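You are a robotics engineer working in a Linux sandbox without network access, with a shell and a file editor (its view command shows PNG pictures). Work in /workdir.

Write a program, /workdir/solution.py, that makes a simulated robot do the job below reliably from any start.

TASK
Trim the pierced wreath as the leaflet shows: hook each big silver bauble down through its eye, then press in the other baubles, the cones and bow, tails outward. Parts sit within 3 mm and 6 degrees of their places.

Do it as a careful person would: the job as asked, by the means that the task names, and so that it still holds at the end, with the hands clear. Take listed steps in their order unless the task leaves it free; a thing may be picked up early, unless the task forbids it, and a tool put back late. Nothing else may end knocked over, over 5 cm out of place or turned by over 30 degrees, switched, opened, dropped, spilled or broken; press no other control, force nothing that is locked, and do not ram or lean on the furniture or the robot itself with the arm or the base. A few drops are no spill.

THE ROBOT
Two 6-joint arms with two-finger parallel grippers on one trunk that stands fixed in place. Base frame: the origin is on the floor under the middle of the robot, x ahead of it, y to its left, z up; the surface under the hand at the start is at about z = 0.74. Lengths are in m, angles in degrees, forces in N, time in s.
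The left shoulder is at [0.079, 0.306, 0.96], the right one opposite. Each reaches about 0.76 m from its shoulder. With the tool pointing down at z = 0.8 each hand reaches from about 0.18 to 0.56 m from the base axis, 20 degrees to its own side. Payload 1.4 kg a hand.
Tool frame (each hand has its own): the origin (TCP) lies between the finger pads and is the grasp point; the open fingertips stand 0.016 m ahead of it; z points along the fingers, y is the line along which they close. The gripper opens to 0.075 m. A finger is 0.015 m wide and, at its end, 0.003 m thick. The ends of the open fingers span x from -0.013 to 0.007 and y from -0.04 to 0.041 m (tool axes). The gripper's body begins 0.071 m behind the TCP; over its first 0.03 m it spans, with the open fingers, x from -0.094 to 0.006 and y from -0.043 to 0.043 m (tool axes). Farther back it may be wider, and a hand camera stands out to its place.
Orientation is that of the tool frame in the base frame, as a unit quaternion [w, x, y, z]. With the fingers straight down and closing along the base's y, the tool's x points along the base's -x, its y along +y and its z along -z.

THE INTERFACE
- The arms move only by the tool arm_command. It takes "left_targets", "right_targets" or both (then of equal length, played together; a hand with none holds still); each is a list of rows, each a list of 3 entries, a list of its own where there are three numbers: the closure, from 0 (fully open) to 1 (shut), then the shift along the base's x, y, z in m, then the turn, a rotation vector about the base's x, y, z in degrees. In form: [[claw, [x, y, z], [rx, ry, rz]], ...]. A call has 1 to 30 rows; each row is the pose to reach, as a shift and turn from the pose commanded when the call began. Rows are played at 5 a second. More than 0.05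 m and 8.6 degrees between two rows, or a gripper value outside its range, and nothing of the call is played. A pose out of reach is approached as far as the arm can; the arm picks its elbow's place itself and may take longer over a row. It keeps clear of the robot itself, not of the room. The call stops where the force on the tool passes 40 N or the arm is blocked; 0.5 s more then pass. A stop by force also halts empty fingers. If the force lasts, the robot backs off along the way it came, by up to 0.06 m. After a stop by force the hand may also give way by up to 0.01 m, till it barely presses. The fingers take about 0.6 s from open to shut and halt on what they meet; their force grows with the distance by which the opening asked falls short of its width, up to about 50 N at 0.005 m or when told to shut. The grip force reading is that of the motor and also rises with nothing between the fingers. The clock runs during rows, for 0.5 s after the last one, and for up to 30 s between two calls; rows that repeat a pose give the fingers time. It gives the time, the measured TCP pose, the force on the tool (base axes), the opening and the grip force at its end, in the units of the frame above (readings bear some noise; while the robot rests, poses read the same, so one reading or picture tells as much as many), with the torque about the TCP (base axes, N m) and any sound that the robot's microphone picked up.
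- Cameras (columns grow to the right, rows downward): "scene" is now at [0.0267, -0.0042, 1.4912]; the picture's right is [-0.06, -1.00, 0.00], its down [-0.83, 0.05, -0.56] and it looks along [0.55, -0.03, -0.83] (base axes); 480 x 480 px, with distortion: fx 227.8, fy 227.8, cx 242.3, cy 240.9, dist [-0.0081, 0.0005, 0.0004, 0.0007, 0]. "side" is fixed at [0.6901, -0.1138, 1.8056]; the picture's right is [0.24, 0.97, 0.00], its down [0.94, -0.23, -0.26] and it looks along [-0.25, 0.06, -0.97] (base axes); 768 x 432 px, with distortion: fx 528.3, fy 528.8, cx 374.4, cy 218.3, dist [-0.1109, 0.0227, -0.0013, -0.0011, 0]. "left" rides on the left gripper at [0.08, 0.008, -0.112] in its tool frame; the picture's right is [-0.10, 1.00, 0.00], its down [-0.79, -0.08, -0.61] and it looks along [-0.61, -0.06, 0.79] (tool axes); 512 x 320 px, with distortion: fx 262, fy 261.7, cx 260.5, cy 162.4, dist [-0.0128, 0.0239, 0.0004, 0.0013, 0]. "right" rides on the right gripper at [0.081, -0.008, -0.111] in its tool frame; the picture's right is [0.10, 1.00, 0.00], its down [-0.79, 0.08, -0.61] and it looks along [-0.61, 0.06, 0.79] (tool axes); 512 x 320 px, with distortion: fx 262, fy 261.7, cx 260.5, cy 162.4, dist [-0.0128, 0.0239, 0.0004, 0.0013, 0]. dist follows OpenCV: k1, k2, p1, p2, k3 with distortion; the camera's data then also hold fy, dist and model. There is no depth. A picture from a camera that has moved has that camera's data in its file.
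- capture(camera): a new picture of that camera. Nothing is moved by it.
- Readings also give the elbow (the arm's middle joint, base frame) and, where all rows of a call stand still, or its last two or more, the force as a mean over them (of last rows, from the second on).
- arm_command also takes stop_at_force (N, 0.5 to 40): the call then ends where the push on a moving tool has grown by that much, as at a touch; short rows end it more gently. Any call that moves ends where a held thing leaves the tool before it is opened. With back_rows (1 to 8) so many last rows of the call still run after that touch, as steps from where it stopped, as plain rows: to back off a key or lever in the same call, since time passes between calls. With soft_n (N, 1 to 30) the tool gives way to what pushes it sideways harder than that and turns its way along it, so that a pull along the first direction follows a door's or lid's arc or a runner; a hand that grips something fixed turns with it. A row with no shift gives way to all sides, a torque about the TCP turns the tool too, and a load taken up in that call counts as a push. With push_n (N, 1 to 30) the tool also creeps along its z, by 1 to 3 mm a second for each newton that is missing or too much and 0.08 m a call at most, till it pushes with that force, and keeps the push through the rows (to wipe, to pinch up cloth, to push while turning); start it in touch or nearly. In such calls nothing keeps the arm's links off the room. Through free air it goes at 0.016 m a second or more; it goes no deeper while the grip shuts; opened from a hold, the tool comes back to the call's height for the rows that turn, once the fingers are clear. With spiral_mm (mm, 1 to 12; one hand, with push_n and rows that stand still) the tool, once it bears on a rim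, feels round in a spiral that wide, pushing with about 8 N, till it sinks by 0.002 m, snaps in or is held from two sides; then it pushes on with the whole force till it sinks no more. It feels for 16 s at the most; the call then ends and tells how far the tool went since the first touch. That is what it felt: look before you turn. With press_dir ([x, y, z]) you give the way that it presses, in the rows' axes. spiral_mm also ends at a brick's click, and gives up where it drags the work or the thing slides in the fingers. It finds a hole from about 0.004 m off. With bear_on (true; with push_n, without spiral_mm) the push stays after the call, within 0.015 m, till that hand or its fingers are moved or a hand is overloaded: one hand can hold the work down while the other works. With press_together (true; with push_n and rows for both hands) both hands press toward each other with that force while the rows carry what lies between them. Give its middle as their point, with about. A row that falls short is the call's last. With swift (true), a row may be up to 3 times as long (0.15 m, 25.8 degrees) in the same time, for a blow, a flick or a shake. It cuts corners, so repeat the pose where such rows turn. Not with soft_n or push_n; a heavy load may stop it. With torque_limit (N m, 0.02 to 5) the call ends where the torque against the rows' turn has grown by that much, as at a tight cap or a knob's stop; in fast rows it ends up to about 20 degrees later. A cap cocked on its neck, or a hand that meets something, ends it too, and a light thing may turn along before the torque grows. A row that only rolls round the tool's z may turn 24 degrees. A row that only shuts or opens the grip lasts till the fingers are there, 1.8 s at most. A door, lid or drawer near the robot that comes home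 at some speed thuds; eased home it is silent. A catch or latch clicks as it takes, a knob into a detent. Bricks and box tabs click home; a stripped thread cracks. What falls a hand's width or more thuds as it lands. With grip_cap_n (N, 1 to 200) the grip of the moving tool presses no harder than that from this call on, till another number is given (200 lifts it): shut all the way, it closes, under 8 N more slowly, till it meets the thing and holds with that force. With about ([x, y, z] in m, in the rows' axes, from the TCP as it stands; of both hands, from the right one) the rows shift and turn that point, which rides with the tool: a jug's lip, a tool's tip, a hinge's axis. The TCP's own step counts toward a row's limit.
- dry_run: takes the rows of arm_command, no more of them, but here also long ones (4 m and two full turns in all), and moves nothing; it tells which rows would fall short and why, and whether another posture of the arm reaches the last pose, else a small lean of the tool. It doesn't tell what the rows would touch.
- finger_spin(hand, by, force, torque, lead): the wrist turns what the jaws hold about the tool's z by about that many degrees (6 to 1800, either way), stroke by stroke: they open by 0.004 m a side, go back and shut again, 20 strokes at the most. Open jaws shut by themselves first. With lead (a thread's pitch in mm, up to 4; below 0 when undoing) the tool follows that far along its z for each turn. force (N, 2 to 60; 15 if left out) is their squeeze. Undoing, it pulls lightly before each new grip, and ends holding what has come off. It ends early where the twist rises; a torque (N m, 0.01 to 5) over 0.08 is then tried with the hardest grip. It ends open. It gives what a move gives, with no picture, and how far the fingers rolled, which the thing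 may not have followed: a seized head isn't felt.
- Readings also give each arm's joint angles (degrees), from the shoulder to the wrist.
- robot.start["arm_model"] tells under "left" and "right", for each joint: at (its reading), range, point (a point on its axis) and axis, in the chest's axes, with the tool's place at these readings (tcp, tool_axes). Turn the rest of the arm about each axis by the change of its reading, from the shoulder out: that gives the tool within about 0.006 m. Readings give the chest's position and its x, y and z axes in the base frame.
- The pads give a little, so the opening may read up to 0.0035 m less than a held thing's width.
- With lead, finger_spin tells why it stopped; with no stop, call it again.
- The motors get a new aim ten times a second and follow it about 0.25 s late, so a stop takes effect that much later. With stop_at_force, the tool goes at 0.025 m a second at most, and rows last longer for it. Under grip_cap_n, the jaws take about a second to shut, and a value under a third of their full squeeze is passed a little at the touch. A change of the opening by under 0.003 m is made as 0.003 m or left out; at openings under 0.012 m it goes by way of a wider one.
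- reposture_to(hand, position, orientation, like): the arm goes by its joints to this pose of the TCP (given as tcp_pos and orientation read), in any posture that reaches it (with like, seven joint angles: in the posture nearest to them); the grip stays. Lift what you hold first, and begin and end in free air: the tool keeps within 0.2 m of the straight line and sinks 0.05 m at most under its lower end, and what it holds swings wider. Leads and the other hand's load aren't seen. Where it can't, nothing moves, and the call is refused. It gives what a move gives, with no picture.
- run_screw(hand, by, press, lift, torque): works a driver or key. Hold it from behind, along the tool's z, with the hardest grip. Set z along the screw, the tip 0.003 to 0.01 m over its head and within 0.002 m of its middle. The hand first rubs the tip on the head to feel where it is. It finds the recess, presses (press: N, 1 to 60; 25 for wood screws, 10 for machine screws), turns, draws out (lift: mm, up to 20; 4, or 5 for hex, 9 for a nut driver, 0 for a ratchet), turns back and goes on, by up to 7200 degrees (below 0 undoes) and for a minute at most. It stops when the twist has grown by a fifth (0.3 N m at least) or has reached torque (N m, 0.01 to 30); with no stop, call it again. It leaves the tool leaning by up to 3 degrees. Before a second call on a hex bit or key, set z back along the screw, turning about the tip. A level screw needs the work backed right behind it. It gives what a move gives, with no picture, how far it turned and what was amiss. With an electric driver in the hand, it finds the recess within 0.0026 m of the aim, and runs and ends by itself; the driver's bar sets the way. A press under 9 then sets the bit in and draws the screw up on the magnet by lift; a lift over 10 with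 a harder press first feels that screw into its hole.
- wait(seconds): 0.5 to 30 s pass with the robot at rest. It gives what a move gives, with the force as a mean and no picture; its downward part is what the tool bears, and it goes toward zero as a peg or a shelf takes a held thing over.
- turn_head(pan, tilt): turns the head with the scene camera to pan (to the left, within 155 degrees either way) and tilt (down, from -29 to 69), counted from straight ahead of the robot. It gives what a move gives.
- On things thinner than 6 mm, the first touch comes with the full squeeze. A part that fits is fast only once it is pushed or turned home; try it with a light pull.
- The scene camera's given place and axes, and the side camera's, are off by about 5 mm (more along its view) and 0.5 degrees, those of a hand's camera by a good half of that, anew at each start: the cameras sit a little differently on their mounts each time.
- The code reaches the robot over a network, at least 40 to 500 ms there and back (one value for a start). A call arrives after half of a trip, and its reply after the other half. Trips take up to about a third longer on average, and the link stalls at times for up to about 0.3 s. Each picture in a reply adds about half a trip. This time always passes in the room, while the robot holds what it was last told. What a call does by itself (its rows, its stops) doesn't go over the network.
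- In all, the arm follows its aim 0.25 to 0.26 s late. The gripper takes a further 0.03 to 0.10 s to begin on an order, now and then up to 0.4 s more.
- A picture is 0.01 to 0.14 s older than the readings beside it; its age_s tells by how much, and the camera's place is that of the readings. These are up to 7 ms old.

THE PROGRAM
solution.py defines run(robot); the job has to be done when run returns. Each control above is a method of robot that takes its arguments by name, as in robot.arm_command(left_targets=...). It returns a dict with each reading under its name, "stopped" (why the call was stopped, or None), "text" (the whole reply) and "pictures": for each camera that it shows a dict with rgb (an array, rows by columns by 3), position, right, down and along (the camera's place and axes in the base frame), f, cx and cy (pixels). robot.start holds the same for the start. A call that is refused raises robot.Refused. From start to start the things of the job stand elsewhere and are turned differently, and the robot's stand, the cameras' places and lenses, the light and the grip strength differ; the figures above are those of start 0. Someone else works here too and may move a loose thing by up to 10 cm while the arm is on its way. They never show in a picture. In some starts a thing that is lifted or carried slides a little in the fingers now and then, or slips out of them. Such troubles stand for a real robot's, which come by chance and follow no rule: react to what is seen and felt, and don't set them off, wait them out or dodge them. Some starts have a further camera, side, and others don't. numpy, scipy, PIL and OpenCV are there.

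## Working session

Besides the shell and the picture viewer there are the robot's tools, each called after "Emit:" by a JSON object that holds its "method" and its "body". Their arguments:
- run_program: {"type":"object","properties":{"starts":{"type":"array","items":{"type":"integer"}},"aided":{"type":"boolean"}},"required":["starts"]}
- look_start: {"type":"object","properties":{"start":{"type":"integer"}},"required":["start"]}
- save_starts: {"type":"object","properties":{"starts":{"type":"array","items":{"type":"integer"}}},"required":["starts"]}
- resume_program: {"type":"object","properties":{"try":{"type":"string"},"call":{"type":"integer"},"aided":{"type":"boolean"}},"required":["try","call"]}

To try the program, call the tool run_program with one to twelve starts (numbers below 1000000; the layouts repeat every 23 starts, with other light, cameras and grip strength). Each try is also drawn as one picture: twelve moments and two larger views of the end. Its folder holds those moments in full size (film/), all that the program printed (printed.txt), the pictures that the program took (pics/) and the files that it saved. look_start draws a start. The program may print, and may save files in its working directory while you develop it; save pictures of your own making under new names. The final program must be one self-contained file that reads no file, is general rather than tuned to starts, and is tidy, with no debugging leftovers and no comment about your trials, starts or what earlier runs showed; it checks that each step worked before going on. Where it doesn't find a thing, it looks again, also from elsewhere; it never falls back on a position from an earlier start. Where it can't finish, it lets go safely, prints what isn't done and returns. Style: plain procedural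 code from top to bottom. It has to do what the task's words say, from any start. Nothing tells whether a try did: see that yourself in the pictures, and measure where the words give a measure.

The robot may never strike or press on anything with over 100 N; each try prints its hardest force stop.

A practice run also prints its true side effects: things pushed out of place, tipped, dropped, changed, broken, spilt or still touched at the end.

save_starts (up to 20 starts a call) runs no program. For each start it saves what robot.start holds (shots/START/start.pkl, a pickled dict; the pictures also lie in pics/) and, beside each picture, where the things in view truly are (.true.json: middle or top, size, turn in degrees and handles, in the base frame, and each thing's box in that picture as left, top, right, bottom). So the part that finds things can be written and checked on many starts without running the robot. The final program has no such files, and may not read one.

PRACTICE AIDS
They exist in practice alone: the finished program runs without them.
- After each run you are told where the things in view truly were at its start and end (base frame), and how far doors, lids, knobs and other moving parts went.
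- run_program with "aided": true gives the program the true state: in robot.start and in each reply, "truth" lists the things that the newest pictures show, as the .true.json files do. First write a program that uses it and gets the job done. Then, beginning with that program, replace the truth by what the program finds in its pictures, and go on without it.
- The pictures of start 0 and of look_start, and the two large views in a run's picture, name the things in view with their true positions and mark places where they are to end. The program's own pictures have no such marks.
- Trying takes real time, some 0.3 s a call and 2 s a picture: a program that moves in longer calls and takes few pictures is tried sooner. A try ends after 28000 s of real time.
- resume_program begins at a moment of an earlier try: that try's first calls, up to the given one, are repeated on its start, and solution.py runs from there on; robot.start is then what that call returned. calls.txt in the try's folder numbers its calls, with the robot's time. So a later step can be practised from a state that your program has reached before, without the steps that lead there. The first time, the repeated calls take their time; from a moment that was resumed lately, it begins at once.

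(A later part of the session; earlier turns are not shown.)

View /workdir/v/a.png

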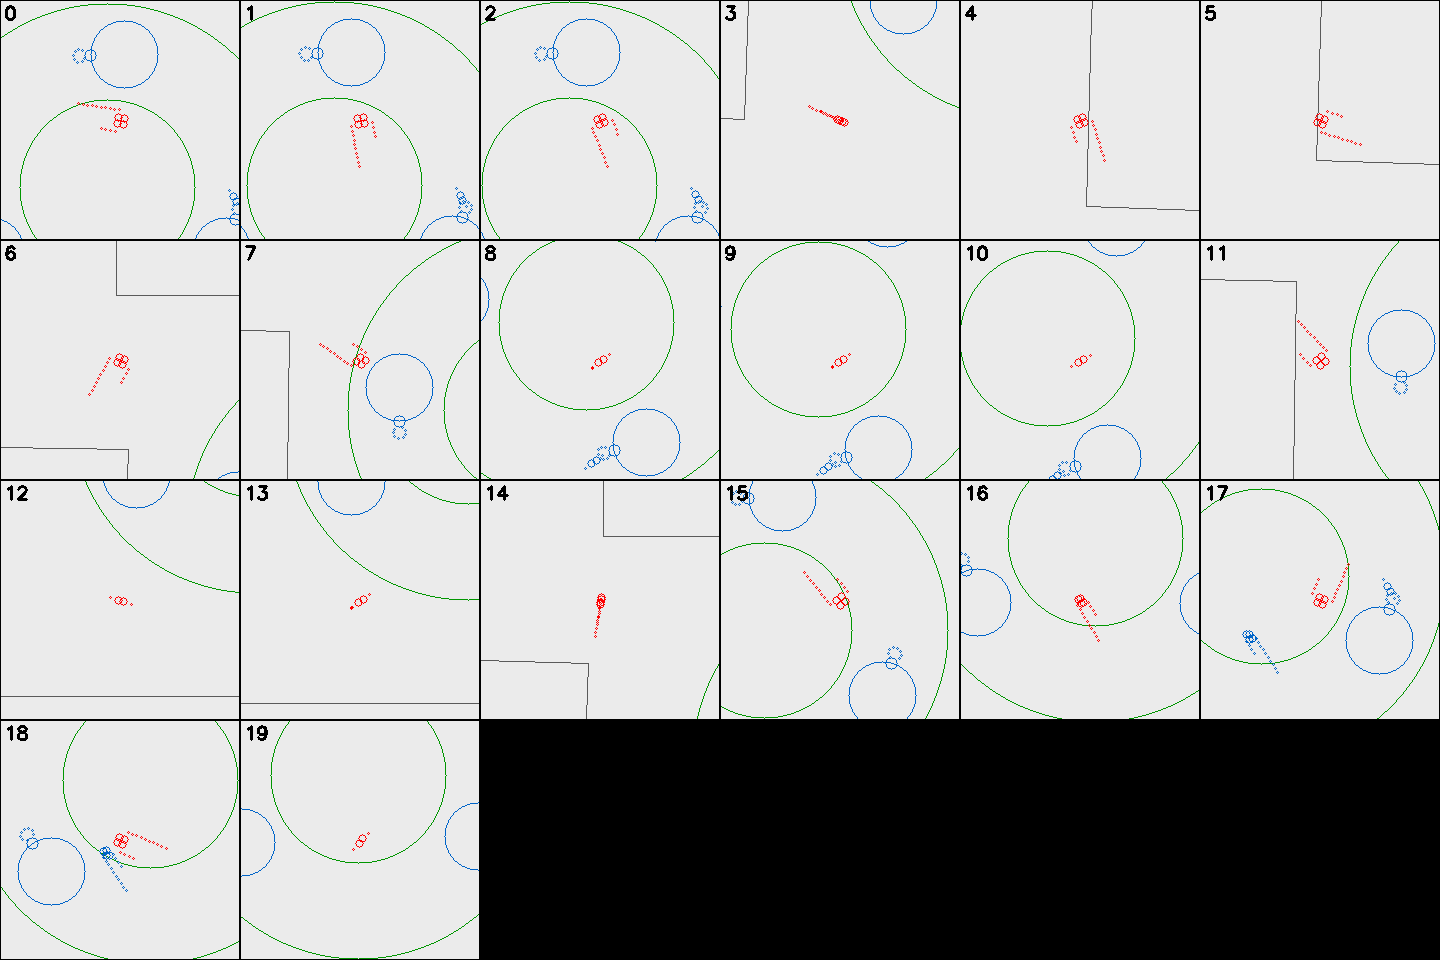

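```bash
cd /workdir && wc -l src/*.py && cat src/j_job.py
```

```text
   509 src/a_base.py
   449 src/b_wreath.py
    75 src/c_room.py
   100 src/d_shapes.py
   284 src/e_fit.py
   190 src/f_find.py
   122 src/g_hands.py
   469 src/h_plan.py
   476 src/i_carry.py
   220 src/j_job.py
  2894 total


# ---------------------------------------------------------------- the job

def set_up():
    """Calibrate the arms and find everything on the table."""
    start_arms()
    for attempts_left in range(3, -1, -1):
        try:
            for arm in world.arms.values():
                park(arm)
            find_leaflet(glance_at_wreath())
            calibrate()
            break
        except Trouble as trouble:
            print(trouble)
            if not attempts_left:
                raise
    search_table(world.arms.values())


def stands_in(part, place):
    """Whether a part stands in the hole of a place, at whatever depth."""
    mouth = carry(world.wreath, polar(HOLE_CIRCLE, PLACES[place][1] * DEG)[None])
    if part.kind == "silver":
        return norm(part.pose[:3, 3] - goals(place)[0, :3, 3]) < 4 * MM
    along = carry(inverse(part.pose), mouth)[0] - part.shape.marks[0]
    return part.pose[2, 2] > np.cos(25 * DEG) and norm(along[:2]) < 4 * MM and along[2] > MM


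def off_seat(part, place):
    """How far a part is from its place sideways and in height, whichever way it is turned."""
    local = carry(inverse(world.wreath), part.pose[None, :3, 3])[0] - polar(HOLE_CIRCLE, PLACES[place][1] * DEG)
    return np.abs([norm(local[:2]), local[2]] - np.array(SEATS[part.kind])[::2] * MM)


def is_fast(part, place):
    """Whether a part has been pressed or hooked into a place, so that the wreath would come along with it."""
    fixed = part_at(place + 3) if part.kind == "silver" else part.presses or part.snapped
    return bool(fixed) and off_seat(part, place).max() < 4 * MM


def is_home(part, place):
    off = difference(part.pose, nearest_goal(part, place))
    if part.kind == "silver":
        return norm(off[:3]) < 3 * MM and norm(off[3:]) < (5 if is_fast(part, place) or world.steps[place] > 5 else 4) * DEG
    seated = is_fast(part, place) and (part.snapped or off_seat(part, place)[1] < 2 * MM)
    return seated and (part.kind != "bow" or abs(off[5]) < 3.5 * DEG)


def is_lying(part):
    """Whether a part lies loose on the table or a board, not in a hole."""
    spheres = placed(part.pose, part.shape.spheres)
    return not is_on_wreath(part.pose) and (spheres[:, 2] - spheres[:, 3]).min() > support(part.pose[None, :3, 3])[0][0] - 3 * MM


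def free_parts(place):
    """The parts that may go to a place: of its kind and not in another place of that kind."""
    kind = PLACES[place][0]
    others = [other for other, (host, _) in enumerate(PLACES) if host == kind != "silver" and other != place]
    return [part for part in world.parts if part.kind == kind and part.place is None
            and (part.holder or not any(stands_in(part, other) for other in others))]


def choose_part(place):
    """The part to go on with for a place: the one in hand, else the nearest that has not given trouble."""
    kind, goal = PLACES[place][0], goals(place)[0]
    if missing(kind) and not any(part.holder or part.failures < 5 for part in free_parts(place)):
        world.steps[place] += 3
        search_table(world.arms.values())
    if not free_parts(place):
        raise Trouble(f"no {kind} part is to be found")
    return min(free_parts(place), key=lambda part: (part.holder is None, not stands_in(part, place), part.failures // 5,
                                                    part is not world.current, norm(part.pose[:3, 3] - goal[:3, 3])))


def find_way(part, ends):
    """The next leg toward one of the poses ends, or None; the grips are drawn by chance, so a second search may find one."""
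    return plan(part, ends) or plan(part, ends)


def go_on_with_held(part, place):
    if leg := not has_slipped(part) and not is_inserted(part) and find_way(part, goals(place)):
        put(part, leg, place)
    else:
        set_down(part)


def drive_home(part, place):
    """Press on a part that stands in its place, or grip it there to turn and press it."""
    rest = nearest_goal(part, place)
    if part.kind != "silver" and abs(difference(part.pose, rest)[5]) < 3.5 * DEG and (part.failures + part.presses) % 3 < 2:
        return poke(part, place)
    leg = find_way(part, rest[None])
    if not leg or not leg.home:
        raise Trouble(f"there is no room to grip the {part.kind} part in its place")
    turn_home(part, place, take(part, leg))


def advance(place):
    """Take the next step toward filling a place."""
    part = world.current = choose_part(place)
    if part.holder:
        return go_on_with_held(part, place)
    if not examine(part) or not is_new(part):
        forget(part)
        adopt_parts(part.views, 2)
        raise Trouble(f"the {part.kind} part is not where it was")
    off = difference(part.pose, nearest_goal(part, place))
    print("  off", off * np.repeat([1e3, 1 / DEG], 3), stands_in(part, place), is_fast(part, place))  #D
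    dev_mark("seen", part, part.pose)  #D
    if is_home(part, place):
        part.place = place
        return
    if not any(part is free for free in free_parts(place)):
        return
    started = part.kind != "silver" and stands_in(part, place) and part.presses < 4 and norm(off[3:]) < 40 * DEG
    if started or is_fast(part, place):
        return drive_home(part, place)
    check_neighbours(part)
    leg = find_way(part, goals(place))
    if is_lying(part) and part.strokes < 7 and (leg is None or part.failures > 2 + 2 * part.strokes):
        part.strokes += 1
        if stroke := plan_stroke(part):
            return rake(part, stroke)
    if leg is None:
        raise Trouble(f"there is no way to bring the {part.kind} part to its place")
    take(part, leg)
    lift(part, leg)
    put(part, leg, place)


def fill(place, patience):
    """Work on a place till its part is home or so many steps have been spent on it."""
    while not part_at(place) and world.steps[place] < patience and (PLACES[place][0] != "hook" or part_at(place - 3)):
        print("STEP place", place, "n", world.robot.n, "t %.0f" % world.robot.clock)  #D
        world.steps[place] += 1
        try:
            try:
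                advance(place)
                world.wreath_sure = False
            except WreathLost as trouble:
                print(trouble)
                find_wreath_again()
        except Trouble as trouble:
            print(trouble)
            if world.current:
                world.current.failures += 1
        dev_checkpoint()  #D
    free_hands()
    for part in world.parts:
        part.views = []


def free_hands():
    """Set down whatever is held, or let it go where it is if there is no way to a free spot."""
    for part in world.parts:
        for way in (set_down, set_down, set_down, let_go):
            try:
                if part.holder:
                    way(part)
            except Trouble as trouble:
                print(trouble)


def inspect():
    """Look over the wreath; a part that does not show as it should has to be looked at closely."""
    views = []
    for arm in [*world.arms.values()] * 2:
        views.append(look_at_wreath(arm, 0.24, 0.34))
        register(views[-1])
    for part in world.parts:
        if part.place is not None:
            home = nearest_goal(part, part.place)
            fit = fit_part(part, views, home, spring(1.5 * MM, 3 * DEG), (4, 3, 2, 2))
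            off = difference(fit.pose, home)
            print("  inspect", part.place, part.kind, off * np.repeat([1e3, 1 / DEG], 3), fit.met, fit.expected)  #D
            if fit.met.sum() < 0.35 * fit.expected.sum() or norm(off[:3]) > 3 * MM or norm(off[3:]) > 5 * DEG:
                part.place = None


def trim(count, patiences=(12, 20)):
    """Fill the first so many places in their order, and go over those again that are left."""
    for patience in patiences:
        for place in range(count):
            fill(place, patience)


def do_job():
    for count in (3, 6, len(PLACES)):
        trim(count)
    try:
        inspect()
    except WreathLost:
        find_wreath_again()
        inspect()
    trim(len(PLACES), [24])


def run(robot):
    world.robot = robot
    try:
        set_up()
        do_job()
    except Trouble as trouble:
        print(trouble)
    finish()


def finish():
    """Get the hands clear and tell what is left undone."""
    free_hands()
    for arm in world.arms.values():
        try:
            park(arm)
        except Trouble as trouble:
            print(trouble)
    for place, (kind, angle) in enumerate(PLACES):
        if not part_at(place):
            print(f"Not done: the {kind} part at {angle:.0f} degrees on the wreath.")
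```

```bash
cd /workdir && cat src/i_carry.py
```

```text
# ---------------------------------------------------------------- taking and putting

FIRM_GRIP, LIGHT_GRIP = 35, 8
GIVE = {"hook": 2 * MM}
TURNS_IN_HAND = (0, 9, -9, 18, -18, 30, -30, 44, -44)


def approach(part, leg, gap):
    """Bring the open hand over a part and see from there just where it is; gives the correction to the wreath's frame."""
    arm, goal = leg.arm, part.pose @ leg.grip
    hover = joints_for(arm, shifted(goal, APPROACH * way_out(goal)))
    make_way(arm, hover)
    set_fingers(arm, gap)
    travel(arm, hover)
    view = look(arm)
    correction = register(view) if is_on_wreath(part.pose) else np.eye(4)
    fit = fit_part(part, [view], part.pose, spring([1.2 * MM, 1.2 * MM, 0.4 * MM], 0.7 * DEG), (6, 4, 3, 2))
    print("  before the grip", difference(fit.pose, part.pose) * np.repeat([1e3, 1 / DEG], 3), fit.met, fit.expected)  #D
    if fit.met.sum() < 0.35 * fit.expected.sum():
        raise Trouble(f"the {part.kind} part has moved")
    part.pose = settled(part.shape, fit.pose)
    return correction


def touch_down(arm, goal):
    """Lower the fingertips onto what lies under the pose goal; if they slide or stay high, do it again."""
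    aimed = goal
    for attempts_left in (2, 1, 0):
        near = on_arc(arm, aimed, PINCH, 2.5 * MM)
        glide(arm, near)
        steer(arm, near, PINCH, MM, 2 * MM)
        sink(arm, aimed, PINCH)
        bear(arm, -3 * UP, PINCH)
        if miss_at(arm, goal, PINCH)[2] < -1.5 * MM:
            bear(arm, -5 * UP, PINCH)
        relax(arm)
        miss = miss_at(arm, goal, PINCH)[:3]
        if norm(miss[:2]) < 2 * MM and miss[2] > -2.5 * MM or not attempts_left:
            return
        print("  slid", miss * 1e3)  #D
        glide(arm, shifted(tool_of(arm), 4 * MM * UP))
        aimed = shifted(aimed, miss * [0.5, 0.5, 0])


def reach_in(arm, goal, way, low):
    """Bring the hand into a pose from the given way; where that is low, down till the fingertips touch."""
    ready = short_of(arm, goal, PINCH, 0.022 * way)
    glide(arm, ready, PINCH, 0.008)
    steer(arm, ready, PINCH, 1.5 * MM, 5 * MM)
    if low:
        touch_down(arm, goal)
    else:
        glide(arm, goal)
        steer(arm, goal, PINCH, MM, 2 * MM)
    dev_show(arm, "at grip %s" % (miss_at(arm, goal, PINCH) * np.repeat([1e3, 1 / DEG], 3)))  #D


def is_low(part, leg):
    """Whether the fingertips come down on what the part lies on."""
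    return placed(part.pose @ leg.grip, hand_spheres(leg.width))[:, 2].min() - support(part.pose[None, :3, 3])[0][0] < 2 * MM


def is_askew(leg):
    return norm(difference(leg.grip, leg.squared)[3:]) > 3 * DEG


def back_off(arm, width, way):
    """Open the fingers a little beyond a width and draw them back along a way."""
    relax(arm)
    set_fingers(arm, max(arm.gap + 0.002, width) + 2 * RELEASE)
    start = tool_of(arm)
    glide(arm, short_of(arm, start, PINCH, 0.022 * way))
    glide(arm, shifted(start, APPROACH * way), PINCH, 0.008)


def close_on(part, leg, T, way, low):
    """Bring the fingers around a part at the pose T and shut them on it."""
    arm = leg.arm
    reach_in(arm, T @ leg.grip, way, low)
    off = difference(inverse(tool_of(arm)) @ T, inverse(leg.grip))
    try:
        set_fingers(arm, 0, grip_cap_n=LIGHT_GRIP if is_askew(leg) else FIRM_GRIP)
        dev_show(arm, "closed on %.1f" % (leg.width * 1e3))  #D
        if not leg.width - GIVE.get(part.kind, 0.005) < arm.gap < leg.width + 0.003 + 0.002 * is_askew(leg):
            raise Trouble(f"the {part.kind} part was not gripped as planned")
    except Trouble:
        back_off(arm, leg.width + PLAY, way)
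        raise
    part.holder, part.width, part.gap = arm, leg.width, arm.gap
    part.in_hand = nudged(inverse(leg.grip), off * [1, 0, not low, 0, 1, 0])


def take(part, leg):
    """Grip a part as planned; gives the correction from the arm's frame to the wreath's."""
    correction = approach(part, leg, leg.width + 2 * PLAY)
    T = inverse(correction) @ part.pose
    close_on(part, leg, T, way_out(T @ leg.grip), is_low(part, leg))
    return correction


def rake(part, leg):
    """Push or draw a lying part with the fingertips to where it is easier to grip."""
    approach(part, leg, leg.width)
    start, low, way = part.pose @ leg.grip, is_low(part, leg), unit(leg.shift)
    reach_in(leg.arm, start, way_out(start), low)
    for share in (0.34, 0.67, 1):
        glide(leg.arm, shifted(start, share * (leg.shift + 4 * MM * way) - low * MM * UP), PINCH, 0.004)
    part.pose, end = shifted(part.pose, leg.shift), tool_of(leg.arm)
    dev_show(leg.arm, "raked")  #D
    glide(leg.arm, shifted(end, 0.01 * way_up(end) - 0.003 * way))
    glide(leg.arm, shifted(end, APPROACH * way_up(end)), PINCH, 0.008)


def has_slipped(part):
    """Whether the fingers have closed further on a held part: it may then hang in them any way, or be gone."""
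    return abs(part.holder.gap - part.gap) > 0.001 + 0.05 * part.gap


def check_grip(part):
    if has_slipped(part):
        raise Trouble(f"the {part.kind} part has slipped in the fingers")


def set_upright(part):
    """Right a gripped part that leans in a hole: if it were pulled so, it would jam and take the hole along."""
    arm = part.holder
    pivot = carry(part.in_hand, part.shape.marks[:1] + 0.01 * UP)[0]
    lean = np.cross((tool_of(arm) @ part.in_hand)[:3, 2], UP)
    if norm(lean) > 1.5 * DEG:
        goal = nudged(tool_of(arm) @ pose(pivot), np.r_[MM * UP, lean]) @ pose(-pivot)
        glide(arm, goal, pivot)
        steer(arm, goal, pivot, MM, 3 * MM)


def is_inserted(part):
    """Whether the stem or leg of a held part is in a hole of the wreath."""
    return part.kind != "silver" and depth_of(part, tool_of(part.holder) @ part.in_hand) > 3 * MM


def draw_out(part):
    """Draw a held part straight up from the wreath; if that comes along, put it back and let go."""
    arm, inserted = part.holder, is_inserted(part)
    start, tip = tool_of(arm), carry(part.in_hand, part.shape.marks[:1])[0]
    glide(arm, shifted(start, (depth_of(part, start @ part.in_hand) + 0.01) * UP), tip, 0.003)
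    if inserted:
        world.wreath_sure = False
        try:
            register(look(arm))
        except WreathLost:
            glide(arm, start, tip)
            let_go(part)
            raise


def lift(part, leg):
    """Lift a gripped part; if it slips, put it back."""
    arm, standing = part.holder, part.kind != "silver" and part.pose[2, 2] > np.cos(15 * DEG)
    start, tip = tool_of(arm), carry(part.in_hand, part.shape.marks[:1])[0] if standing else PINCH
    if standing:
        set_upright(part)
    upright = tool_of(arm)
    if is_inserted(part):
        draw_out(part)
    try:
        glide(arm, shifted(upright, 0.04 * way_up(upright)), tip, 0.004 if standing else 0.007)
        if is_askew(leg):
            set_fingers(arm, 0, grip_cap_n=FIRM_GRIP)
            part.gap, part.in_hand = max(arm.gap, part.width - 0.002), inverse(leg.squared)
        check_grip(part)
    except Trouble:
        glide(arm, shifted(start, 0.002 * UP), tip)
        let_go(part)
        raise
    part.presses, part.snapped = 0, False


def clear_of_hand(arm, eyes, points):
    """Whether the line of sight from each eye through each point passes the arm's gripper with a margin."""
    frame = inverse(tool_of(arm))
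    eyes, points = carry(frame, eyes)[:, None], carry(frame, points)
    clear = np.ones((len(eyes), len(points)), bool)
    for piece in gripper_pieces(arm.gap) + BODY_PIECES:
        faces = np.unique(ConvexHull(piece).equations.round(5), axis=0)
        slope = (points - eyes) @ faces[:, :3].T + 1e-12
        meets = (2.5 * MM - faces[:, 3] - eyes @ faces[:, :3].T) / slope
        clear &= np.where(slope < 0, meets, 0).max(-1) > np.where(slope > 0, meets, np.inf).min(-1)
    return clear


def watch(part, fit):
    """A picture of a held part's stem, leg or eye from the other hand, across the way in which its fit is doubtful."""
    holder, arm = part.holder, other_arm(part.holder)
    marks = carry(tool_of(holder) @ part.in_hand, np.linspace(part.shape.marks[0], part.shape.root, 6))
    q, cameras = standpoints(arm, marks[2], 0.14, 0.42, 72 * DEG)
    eyes, earlier = cameras[:, :3, 3], unit(np.array([view.pose[:3, 3] for view in part.views]) - marks[2])
    sights, doubtful = unit(eyes - marks[2]), np.r_[np.linalg.eigh(tip_doubt(part, fit))[1][:, 1], 0]
    across = np.cross(doubtful, unit(marks[0] - marks[-1])) if part.kind != "silver" else UP
    shown = clear_of_hand(holder, eyes, marks) * (0.5 + 0.5 * plain_behind(eyes, marks))
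    body = placed(tool_of(holder) @ part.in_hand, part.shape.spheres[part.shape.spheres[:, 3] > 0.01])
    shown *= np.array([in_sight(mark, eyes, body) for mark in marks]).T
    merit = (5 * np.abs(sights @ across) + 4 * np.minimum(norm(sights[:, None] - earlier).min(1), 0.5)
             - norm(eyes - marks[2]) / 0.07)
    best = safe_ones(arm, q, merit + 10 * shown.mean(1), 80)
    covers = np.vstack([body] + part_spheres())
    shown = [(shown[i] * in_sight(eyes[i], marks, covers)).mean() for i in best]
    return look_from_best(arm, q[best], merit[best] + 10 * np.array(shown))


def fit_in_hand(part, views, tool, angles):
    """The best fit of a held part, which may have slid in the fingers or turned about the line between them."""
    R, free = np.kron(np.eye(2), tool[:3, :3]), 8 * DEG if part.kind in ("red", "gold") or part.width < 0.005 else 2 * DEG
    stiffness = R @ spring([1.5 * MM, 0.4 * MM * views[0].slack, 1.5 * MM], [free, 5 * DEG, free]) @ R.T
    fits, merits = [], []
    for angle in angles:
        turned = pose(PINCH) @ turn(1, angle * DEG) @ pose(-PINCH)
        fits.append(fit := fit_part(part, views, tool @ turned @ part.in_hand, stiffness))
        merits.append(merit_of(part.shape, fit) - abs(angle) / 4)
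        if is_certain(part, fit) and angle == 0:
            break
    return fits[np.argmax(merits)]


def tip_doubt(part, fit):
    """The covariance of where a fit has the part's tip, as seen from above."""
    lever = np.c_[np.eye(3), np.cross(np.eye(3), fit.pose[:3, :3] @ part.shape.marks[0]).T][:2]
    return lever @ fit.covariance @ lever.T


def is_certain(part, fit):
    """Whether a fit has clearly met the part's stem, leg or eye, from sides enough to tell where its tip is."""
    return proof_of(part.shape, fit) > 9 and np.linalg.eigvalsh(tip_doubt(part, fit))[1] < (1.1 * MM) ** 2


def accept_in_hand(part, fit, tool):
    """Go by a fit of a held part from now on; if that is poor, the part counts as slipped."""
    if share_met(fit) < 0.3:
        part.gap = OPENING
        raise Trouble(f"the {part.kind} part is not seen in the fingers")
    part.in_hand = inverse(tool) @ fit.pose


def measure_in_hand(part):
    """See from both hands how a part sits in the fingers; gives the correction from the arm's frame to the wreath's."""
    arm = part.holder
    part.views = [look(arm)]
    correction = register(part.views[0])
    tool = correction @ tool_of(arm)
    fit = fit_in_hand(part, part.views, tool, [0])
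    for _ in range(3):
        try:
            part.views.append(view := watch(part, fit))
        except Trouble as trouble:
            print(trouble)
            continue
        register(view)
        fit = fit_in_hand(part, part.views, tool, TURNS_IN_HAND)
        print("  in hand", difference(inverse(tool) @ fit.pose, part.in_hand) * np.repeat([1e3, 1 / DEG], 3), fit.met, fit.expected, "proof %.0f" % proof_of(part.shape, fit), "doubt", np.linalg.eigvalsh(tip_doubt(part, fit)) ** .5 * 1e3, dev_truth(part))  #D
        if is_certain(part, fit):
            break
    dev_mark("hand", part, fit.pose, tool)  #D
    if not world.wreath_sure and not any(view.registered for view in part.views):
        raise WreathLost("the wreath is not made out")
    accept_in_hand(part, fit, tool)
    return correction


def depth_of(part, rest):
    """How far a part at rest reaches into the wreath."""
    spheres = placed(rest, part.shape.spheres)
    return max(WREATH_TOP - (spheres[:, 2] - spheres[:, 3]).min(), 0) * is_on_wreath(rest)


def spun_to_suit(part, rest):
    """A resting pose of a round part, spun about its axis so that the hand turns least."""
    if part.kind in ROUND:
        R = rest[:3, :3].T @ (tool_of(part.holder) @ part.in_hand)[:3, :3]
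        return rest @ turn(2, np.arctan2(R[1, 0] - R[0, 1], R[0, 0] + R[1, 1]))
    return rest


def lower(part, rest, correction):
    """Bring a held part down to its rest; tells whether it went in."""
    arm, depth = part.holder, depth_of(part, rest)
    goal = inverse(correction) @ rest @ inverse(part.in_hand)
    tip = carry(part.in_hand, part.shape.marks[:1] * (part.kind != "silver"))[0]
    loose = part.kind == "silver" or not depth
    mouth = goal if loose else shifted(goal, (depth - MM) * UP)
    if joint_room(joints_for(arm, shifted(goal, np.multiply.outer([-0.003, depth + 0.012], UP)))).min() < 0:
        raise Trouble(f"the {arm.name} arm does not reach down")
    above = on_arc(arm, mouth, tip, 4.5 * MM)
    ready = short_of(arm, above, tip, 0.008 * UP)
    glide(arm, ready, tip)
    steer(arm, ready, tip, 1.5 * MM, 4 * MM)
    glide(arm, above, tip)
    steer(arm, above, tip)
    dev_show(arm, "above %s" % (miss_at(arm, above, tip) * np.repeat([1e3, 1 / DEG], 3)))  #D
    stays = sink(arm, shifted(mouth, -3 * MM * UP * (not loose)), tip)
    dev_show(arm, "sunk %s stays %.1f" % (miss_at(arm, mouth, tip) * np.repeat([1e3, 1 / DEG], 3), stays * 1e3))  #D
    if loose:
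        bear(arm, -3 * UP * (depth > 0), tip)
        dev_show(arm, "bears %s" % (miss_at(arm, goal, tip) * np.repeat([1e3, 1 / DEG], 3)))  #D
        return -miss_at(arm, goal, tip)[2] < 3 * MM
    for force in (2, 4, 7):
        if stays < 1.5 * MM:
            glide(arm, shifted(tool_of(arm), miss_at(arm, goal, tip)[2] * UP), tip, 0.003)
        bear(arm, -force * UP, tip)
        dev_show(arm, "bears %.1f %s" % (force, miss_at(arm, goal, tip) * np.repeat([1e3, 1 / DEG], 3)))  #D
        stays = -miss_at(arm, mouth, tip)[2] + 3 * MM
        if norm(miss_at(arm, goal, tip)[:2]) > 6 * MM:
            return False
        if -miss_at(arm, goal, tip)[2] < 0.45 * depth:
            return True
    return False


def press(part, arm, point):
    """Press down harder and harder till something snaps home."""
    for force in (8, 14, 20, 26, 32):
        if "snap" not in world.heard and not part.snapped:
            bear(arm, -force * UP, point)
            dev_show(arm, "press %d" % force)  #D
    relax(arm)
    part.presses += 1


def has_snapped(part, place):
    """Whether a part was heard to snap home; it then counts as placed, unless it is to be turned a certain way."""
    part.snapped |= "snap" in world.heard
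    if part.snapped and part.kind != "bow":
        part.place = place
    return part.snapped


def let_go(part):
    arm = part.holder
    part.pose, part.holder = tool_of(arm) @ part.in_hand, None
    back_off(arm, part.width, way_out(tool_of(arm)))


def hand_over(part, taker):
    """Pass a held part to the other hand, which takes it as planned."""
    giver, arm, width = part.holder, taker.arm, part.width
    meeting = plan_meeting(part, taker)
    make_way(giver, meeting)
    travel(giver, meeting)
    check_grip(part)
    tool = tool_of(giver)
    set_fingers(arm, taker.width + 2 * PLAY)
    travel(arm, joints_for(arm, tool @ part.in_hand @ taker.grip @ pose(-STANDOFF * UP)))
    part.views = [look(giver), look(arm)]
    part.views[1].slack = 4
    fit = fit_in_hand(part, part.views, tool, TURNS_IN_HAND)
    print("  to pass", difference(inverse(tool) @ fit.pose, part.in_hand) * np.repeat([1e3, 1 / DEG], 3), fit.met, fit.expected, "proof %.0f" % proof_of(part.shape, fit), dev_truth(part))  #D
    dev_mark("pass", part, fit.pose, tool)  #D
    accept_in_hand(part, fit, tool)
    if room_between((part.in_hand @ taker.grip)[None], np.array([width]), np.array([taker.width]))[0] < MM:
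        raise Trouble(f"the {part.kind} part has moved in the fingers")
    part.views[1].slack = 0.3
    T = fit_part(part, part.views[1:], fit.pose, spring(1.5 * MM, 0.3 * DEG), (6, 4, 3, 2)).pose
    close_on(part, taker, T, -(T @ taker.grip)[:3, 2], False)
    back_off(giver, width, -tool[:3, 2])


def check_eye(hook, place):
    """Make sure in the pictures of a held hook that the eye of the bauble in a place still lies over the hole."""
    bauble, home = part_at(place), goals(place)[0]
    fit = fit_part(bauble, hook.views, home, spring(MM, [3 * DEG, 3 * DEG, 10 * DEG]))
    off, proof = carry(fit.pose, bauble.shape.marks)[0] - carry(home, bauble.shape.marks)[0], proof_of(bauble.shape, fit)
    print("  eye", off * 1e3, fit.met, fit.expected, "proof %.0f" % proof)  #D
    gone = fit.met[0] < 0.4 * fit.expected[0] - 10 or proof < -14
    if (gone or proof > 9 and norm(off[:2]) > 3.5 * MM) and not bauble.doubted:
        bauble.doubted, bauble.place = True, None
        set_down(hook)
        raise Trouble("the silver bauble's eye is not over the hole")


def put(part, leg, place):
    """Carry a held part to its next rest on the way to a place, and leave it there."""
    arm = part.holder
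    for _ in range(4):
        if leg.taker:
            return hand_over(part, leg.taker)
        depth = depth_of(part, leg.rest)
        hover = joints_for(arm, shifted(leg.rest, (depth + 0.016) * UP) @ inverse(part.in_hand))
        make_way(arm, hover)
        travel(arm, hover)
        check_grip(part)
        correction = measure_in_hand(part) if depth else np.eye(4)
        leg.rest = spun_to_suit(part, leg.rest)
        if norm(difference(inverse(correction) @ leg.rest, tool_of(arm) @ part.in_hand)[3:]) < 5 * DEG:
            break
        leg = plan(part, goals(place)) or leg
    else:
        raise Trouble(f"the {part.kind} part keeps turning in the fingers")
    if leg.home and part.kind == "hook":
        check_eye(part, place - 3)
    world.heard = ""
    if not lower(part, shifted(leg.rest, leg.lift * UP), correction):
        relax(arm)
        draw_out(part)
        raise Trouble(f"the {part.kind} part does not go in")
    if leg.home and not leg.lift and part.kind != "silver":
        press(part, arm, carry(part.in_hand, part.shape.marks[:1])[0])
    home = leg.home and has_snapped(part, place)
    print("  left at", difference(correction @ tool_of(arm) @ part.in_hand, leg.rest) * np.repeat([1e3, 1 / DEG], 3))  #D
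    let_go(part)
    part.pose, part.failures = shifted(leg.rest, leg.lift * UP * (leg.home and not home)), 0


def turn_home(part, place, correction):
    """Turn a gripped part that already stands in its place till it is as it should be, and press it home."""
    arm, pivot = part.holder, carry(part.in_hand, part.shape.marks[:1] * [1, 1, 0.5] * (part.kind != "silver"))[0]
    rest = nearest_goal(part, place)
    goal = inverse(correction) @ rest @ inverse(part.in_hand)
    level = shifted(goal, (MM - miss_at(arm, goal, pivot)[2]) * UP)
    world.heard = ""
    glide(arm, level, pivot)
    steer(arm, level, pivot, MM, 3 * MM)
    dev_show(arm, "turned %s" % (miss_at(arm, goal, pivot) * np.repeat([1e3, 1 / DEG], 3)))  #D
    bear(arm, -3 * UP, pivot)
    if part.kind != "silver":
        press(part, arm, pivot)
        has_snapped(part, place)
    let_go(part)
    part.pose = rest


def set_down(part):
    """Leave a held part on a free spot of the table, however it is held; a ball inside the ring, where it cannot roll off."""
    if is_inserted(part):
        return let_go(part)
    arm, count = part.holder, 2000
    T = np.concatenate([turn(2, any_angles(count)) @ tool_of(arm), downward(count, 40 * DEG)])
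    inside = np.arange(2 * count) % 4 < 1
    T[:, :2, 3] = world.wreath[:2, 3] + random.uniform([-0.2, -0.4], [0.15, 0.3], (2 * count, 2)) * (1 - 0.9 * inside[:, None])
    spheres = placed(T, np.vstack([hand_spheres(arm.gap + 0.008), load_spheres(arm)]))
    drop = (spheres[..., 2] - spheres[..., 3]).min(1) - TABLE - 0.003
    T[:, 2, 3], spheres[..., 2] = T[:, 2, 3] - drop, spheres[..., 2] - drop[:, None]
    centres = (T @ part.in_hand)[:, :3, 3]
    heights, within = support(centres)
    q, hover = joints_for(arm, T), joints_for(arm, shifted(T, APPROACH * UP))
    room = np.min([room_of(spheres, part, 0.02), within / 3, link_room(arm, q, part)], 0) - (heights > TABLE)
    effort = strain(q) + strain(hover) + joint_distance(arm.q, np.nan_to_num(q)) / 4 - inside * (part.shape.radius > 0)
    best = np.argmax(np.minimum(room, 0.02) - 10 * np.maximum(0.004 - room, 0) - 0.5 * centres[:, 2] - effort / 100)
    make_way(arm, hover[best])
    travel(arm, hover[best])
    glide(arm, T[best])
    let_go(part)
    part.pose[2, 3] = min(part.pose[2, 3], TABLE + part.shape.core + 0.005)


def poke(part, place):
    """Press a part that stands in its place home with the fingertips."""
    rest = nearest_goal(part, place)
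    leg = plan_poke(part, rest)
    arm, correction = leg.arm, approach(part, leg, leg.width)
    T = inverse(correction) @ part.pose
    point = carry(inverse(leg.grip), np.array([POKES[part.kind][0]]) * MM)[0]
    goal = pose(carry(T @ leg.grip, point[None])[0], (rest @ leg.grip)[:3, :3]) @ pose(-point)
    near = on_arc(arm, goal, point, 3.5 * MM)
    ready = short_of(arm, near, point, 0.012 * UP)
    glide(arm, ready, point, 0.008)
    steer(arm, ready, point, 1.5 * MM, 4 * MM)
    glide(arm, near, point)
    steer(arm, near, point, MM, 2 * MM)
    world.heard = ""
    dev_show(arm, "poke from %s" % (miss_at(arm, goal, point) * np.repeat([1e3, 1 / DEG], 3)))  #D
    sink(arm, goal, point)
    bear(arm, -3 * UP, point)
    press(part, arm, point)
    if has_snapped(part, place):
        part.pose = rest
    glide(arm, shifted(tool_of(arm), 0.015 * UP))
    glide(arm, shifted(goal, APPROACH * UP), PINCH, 0.008)
```

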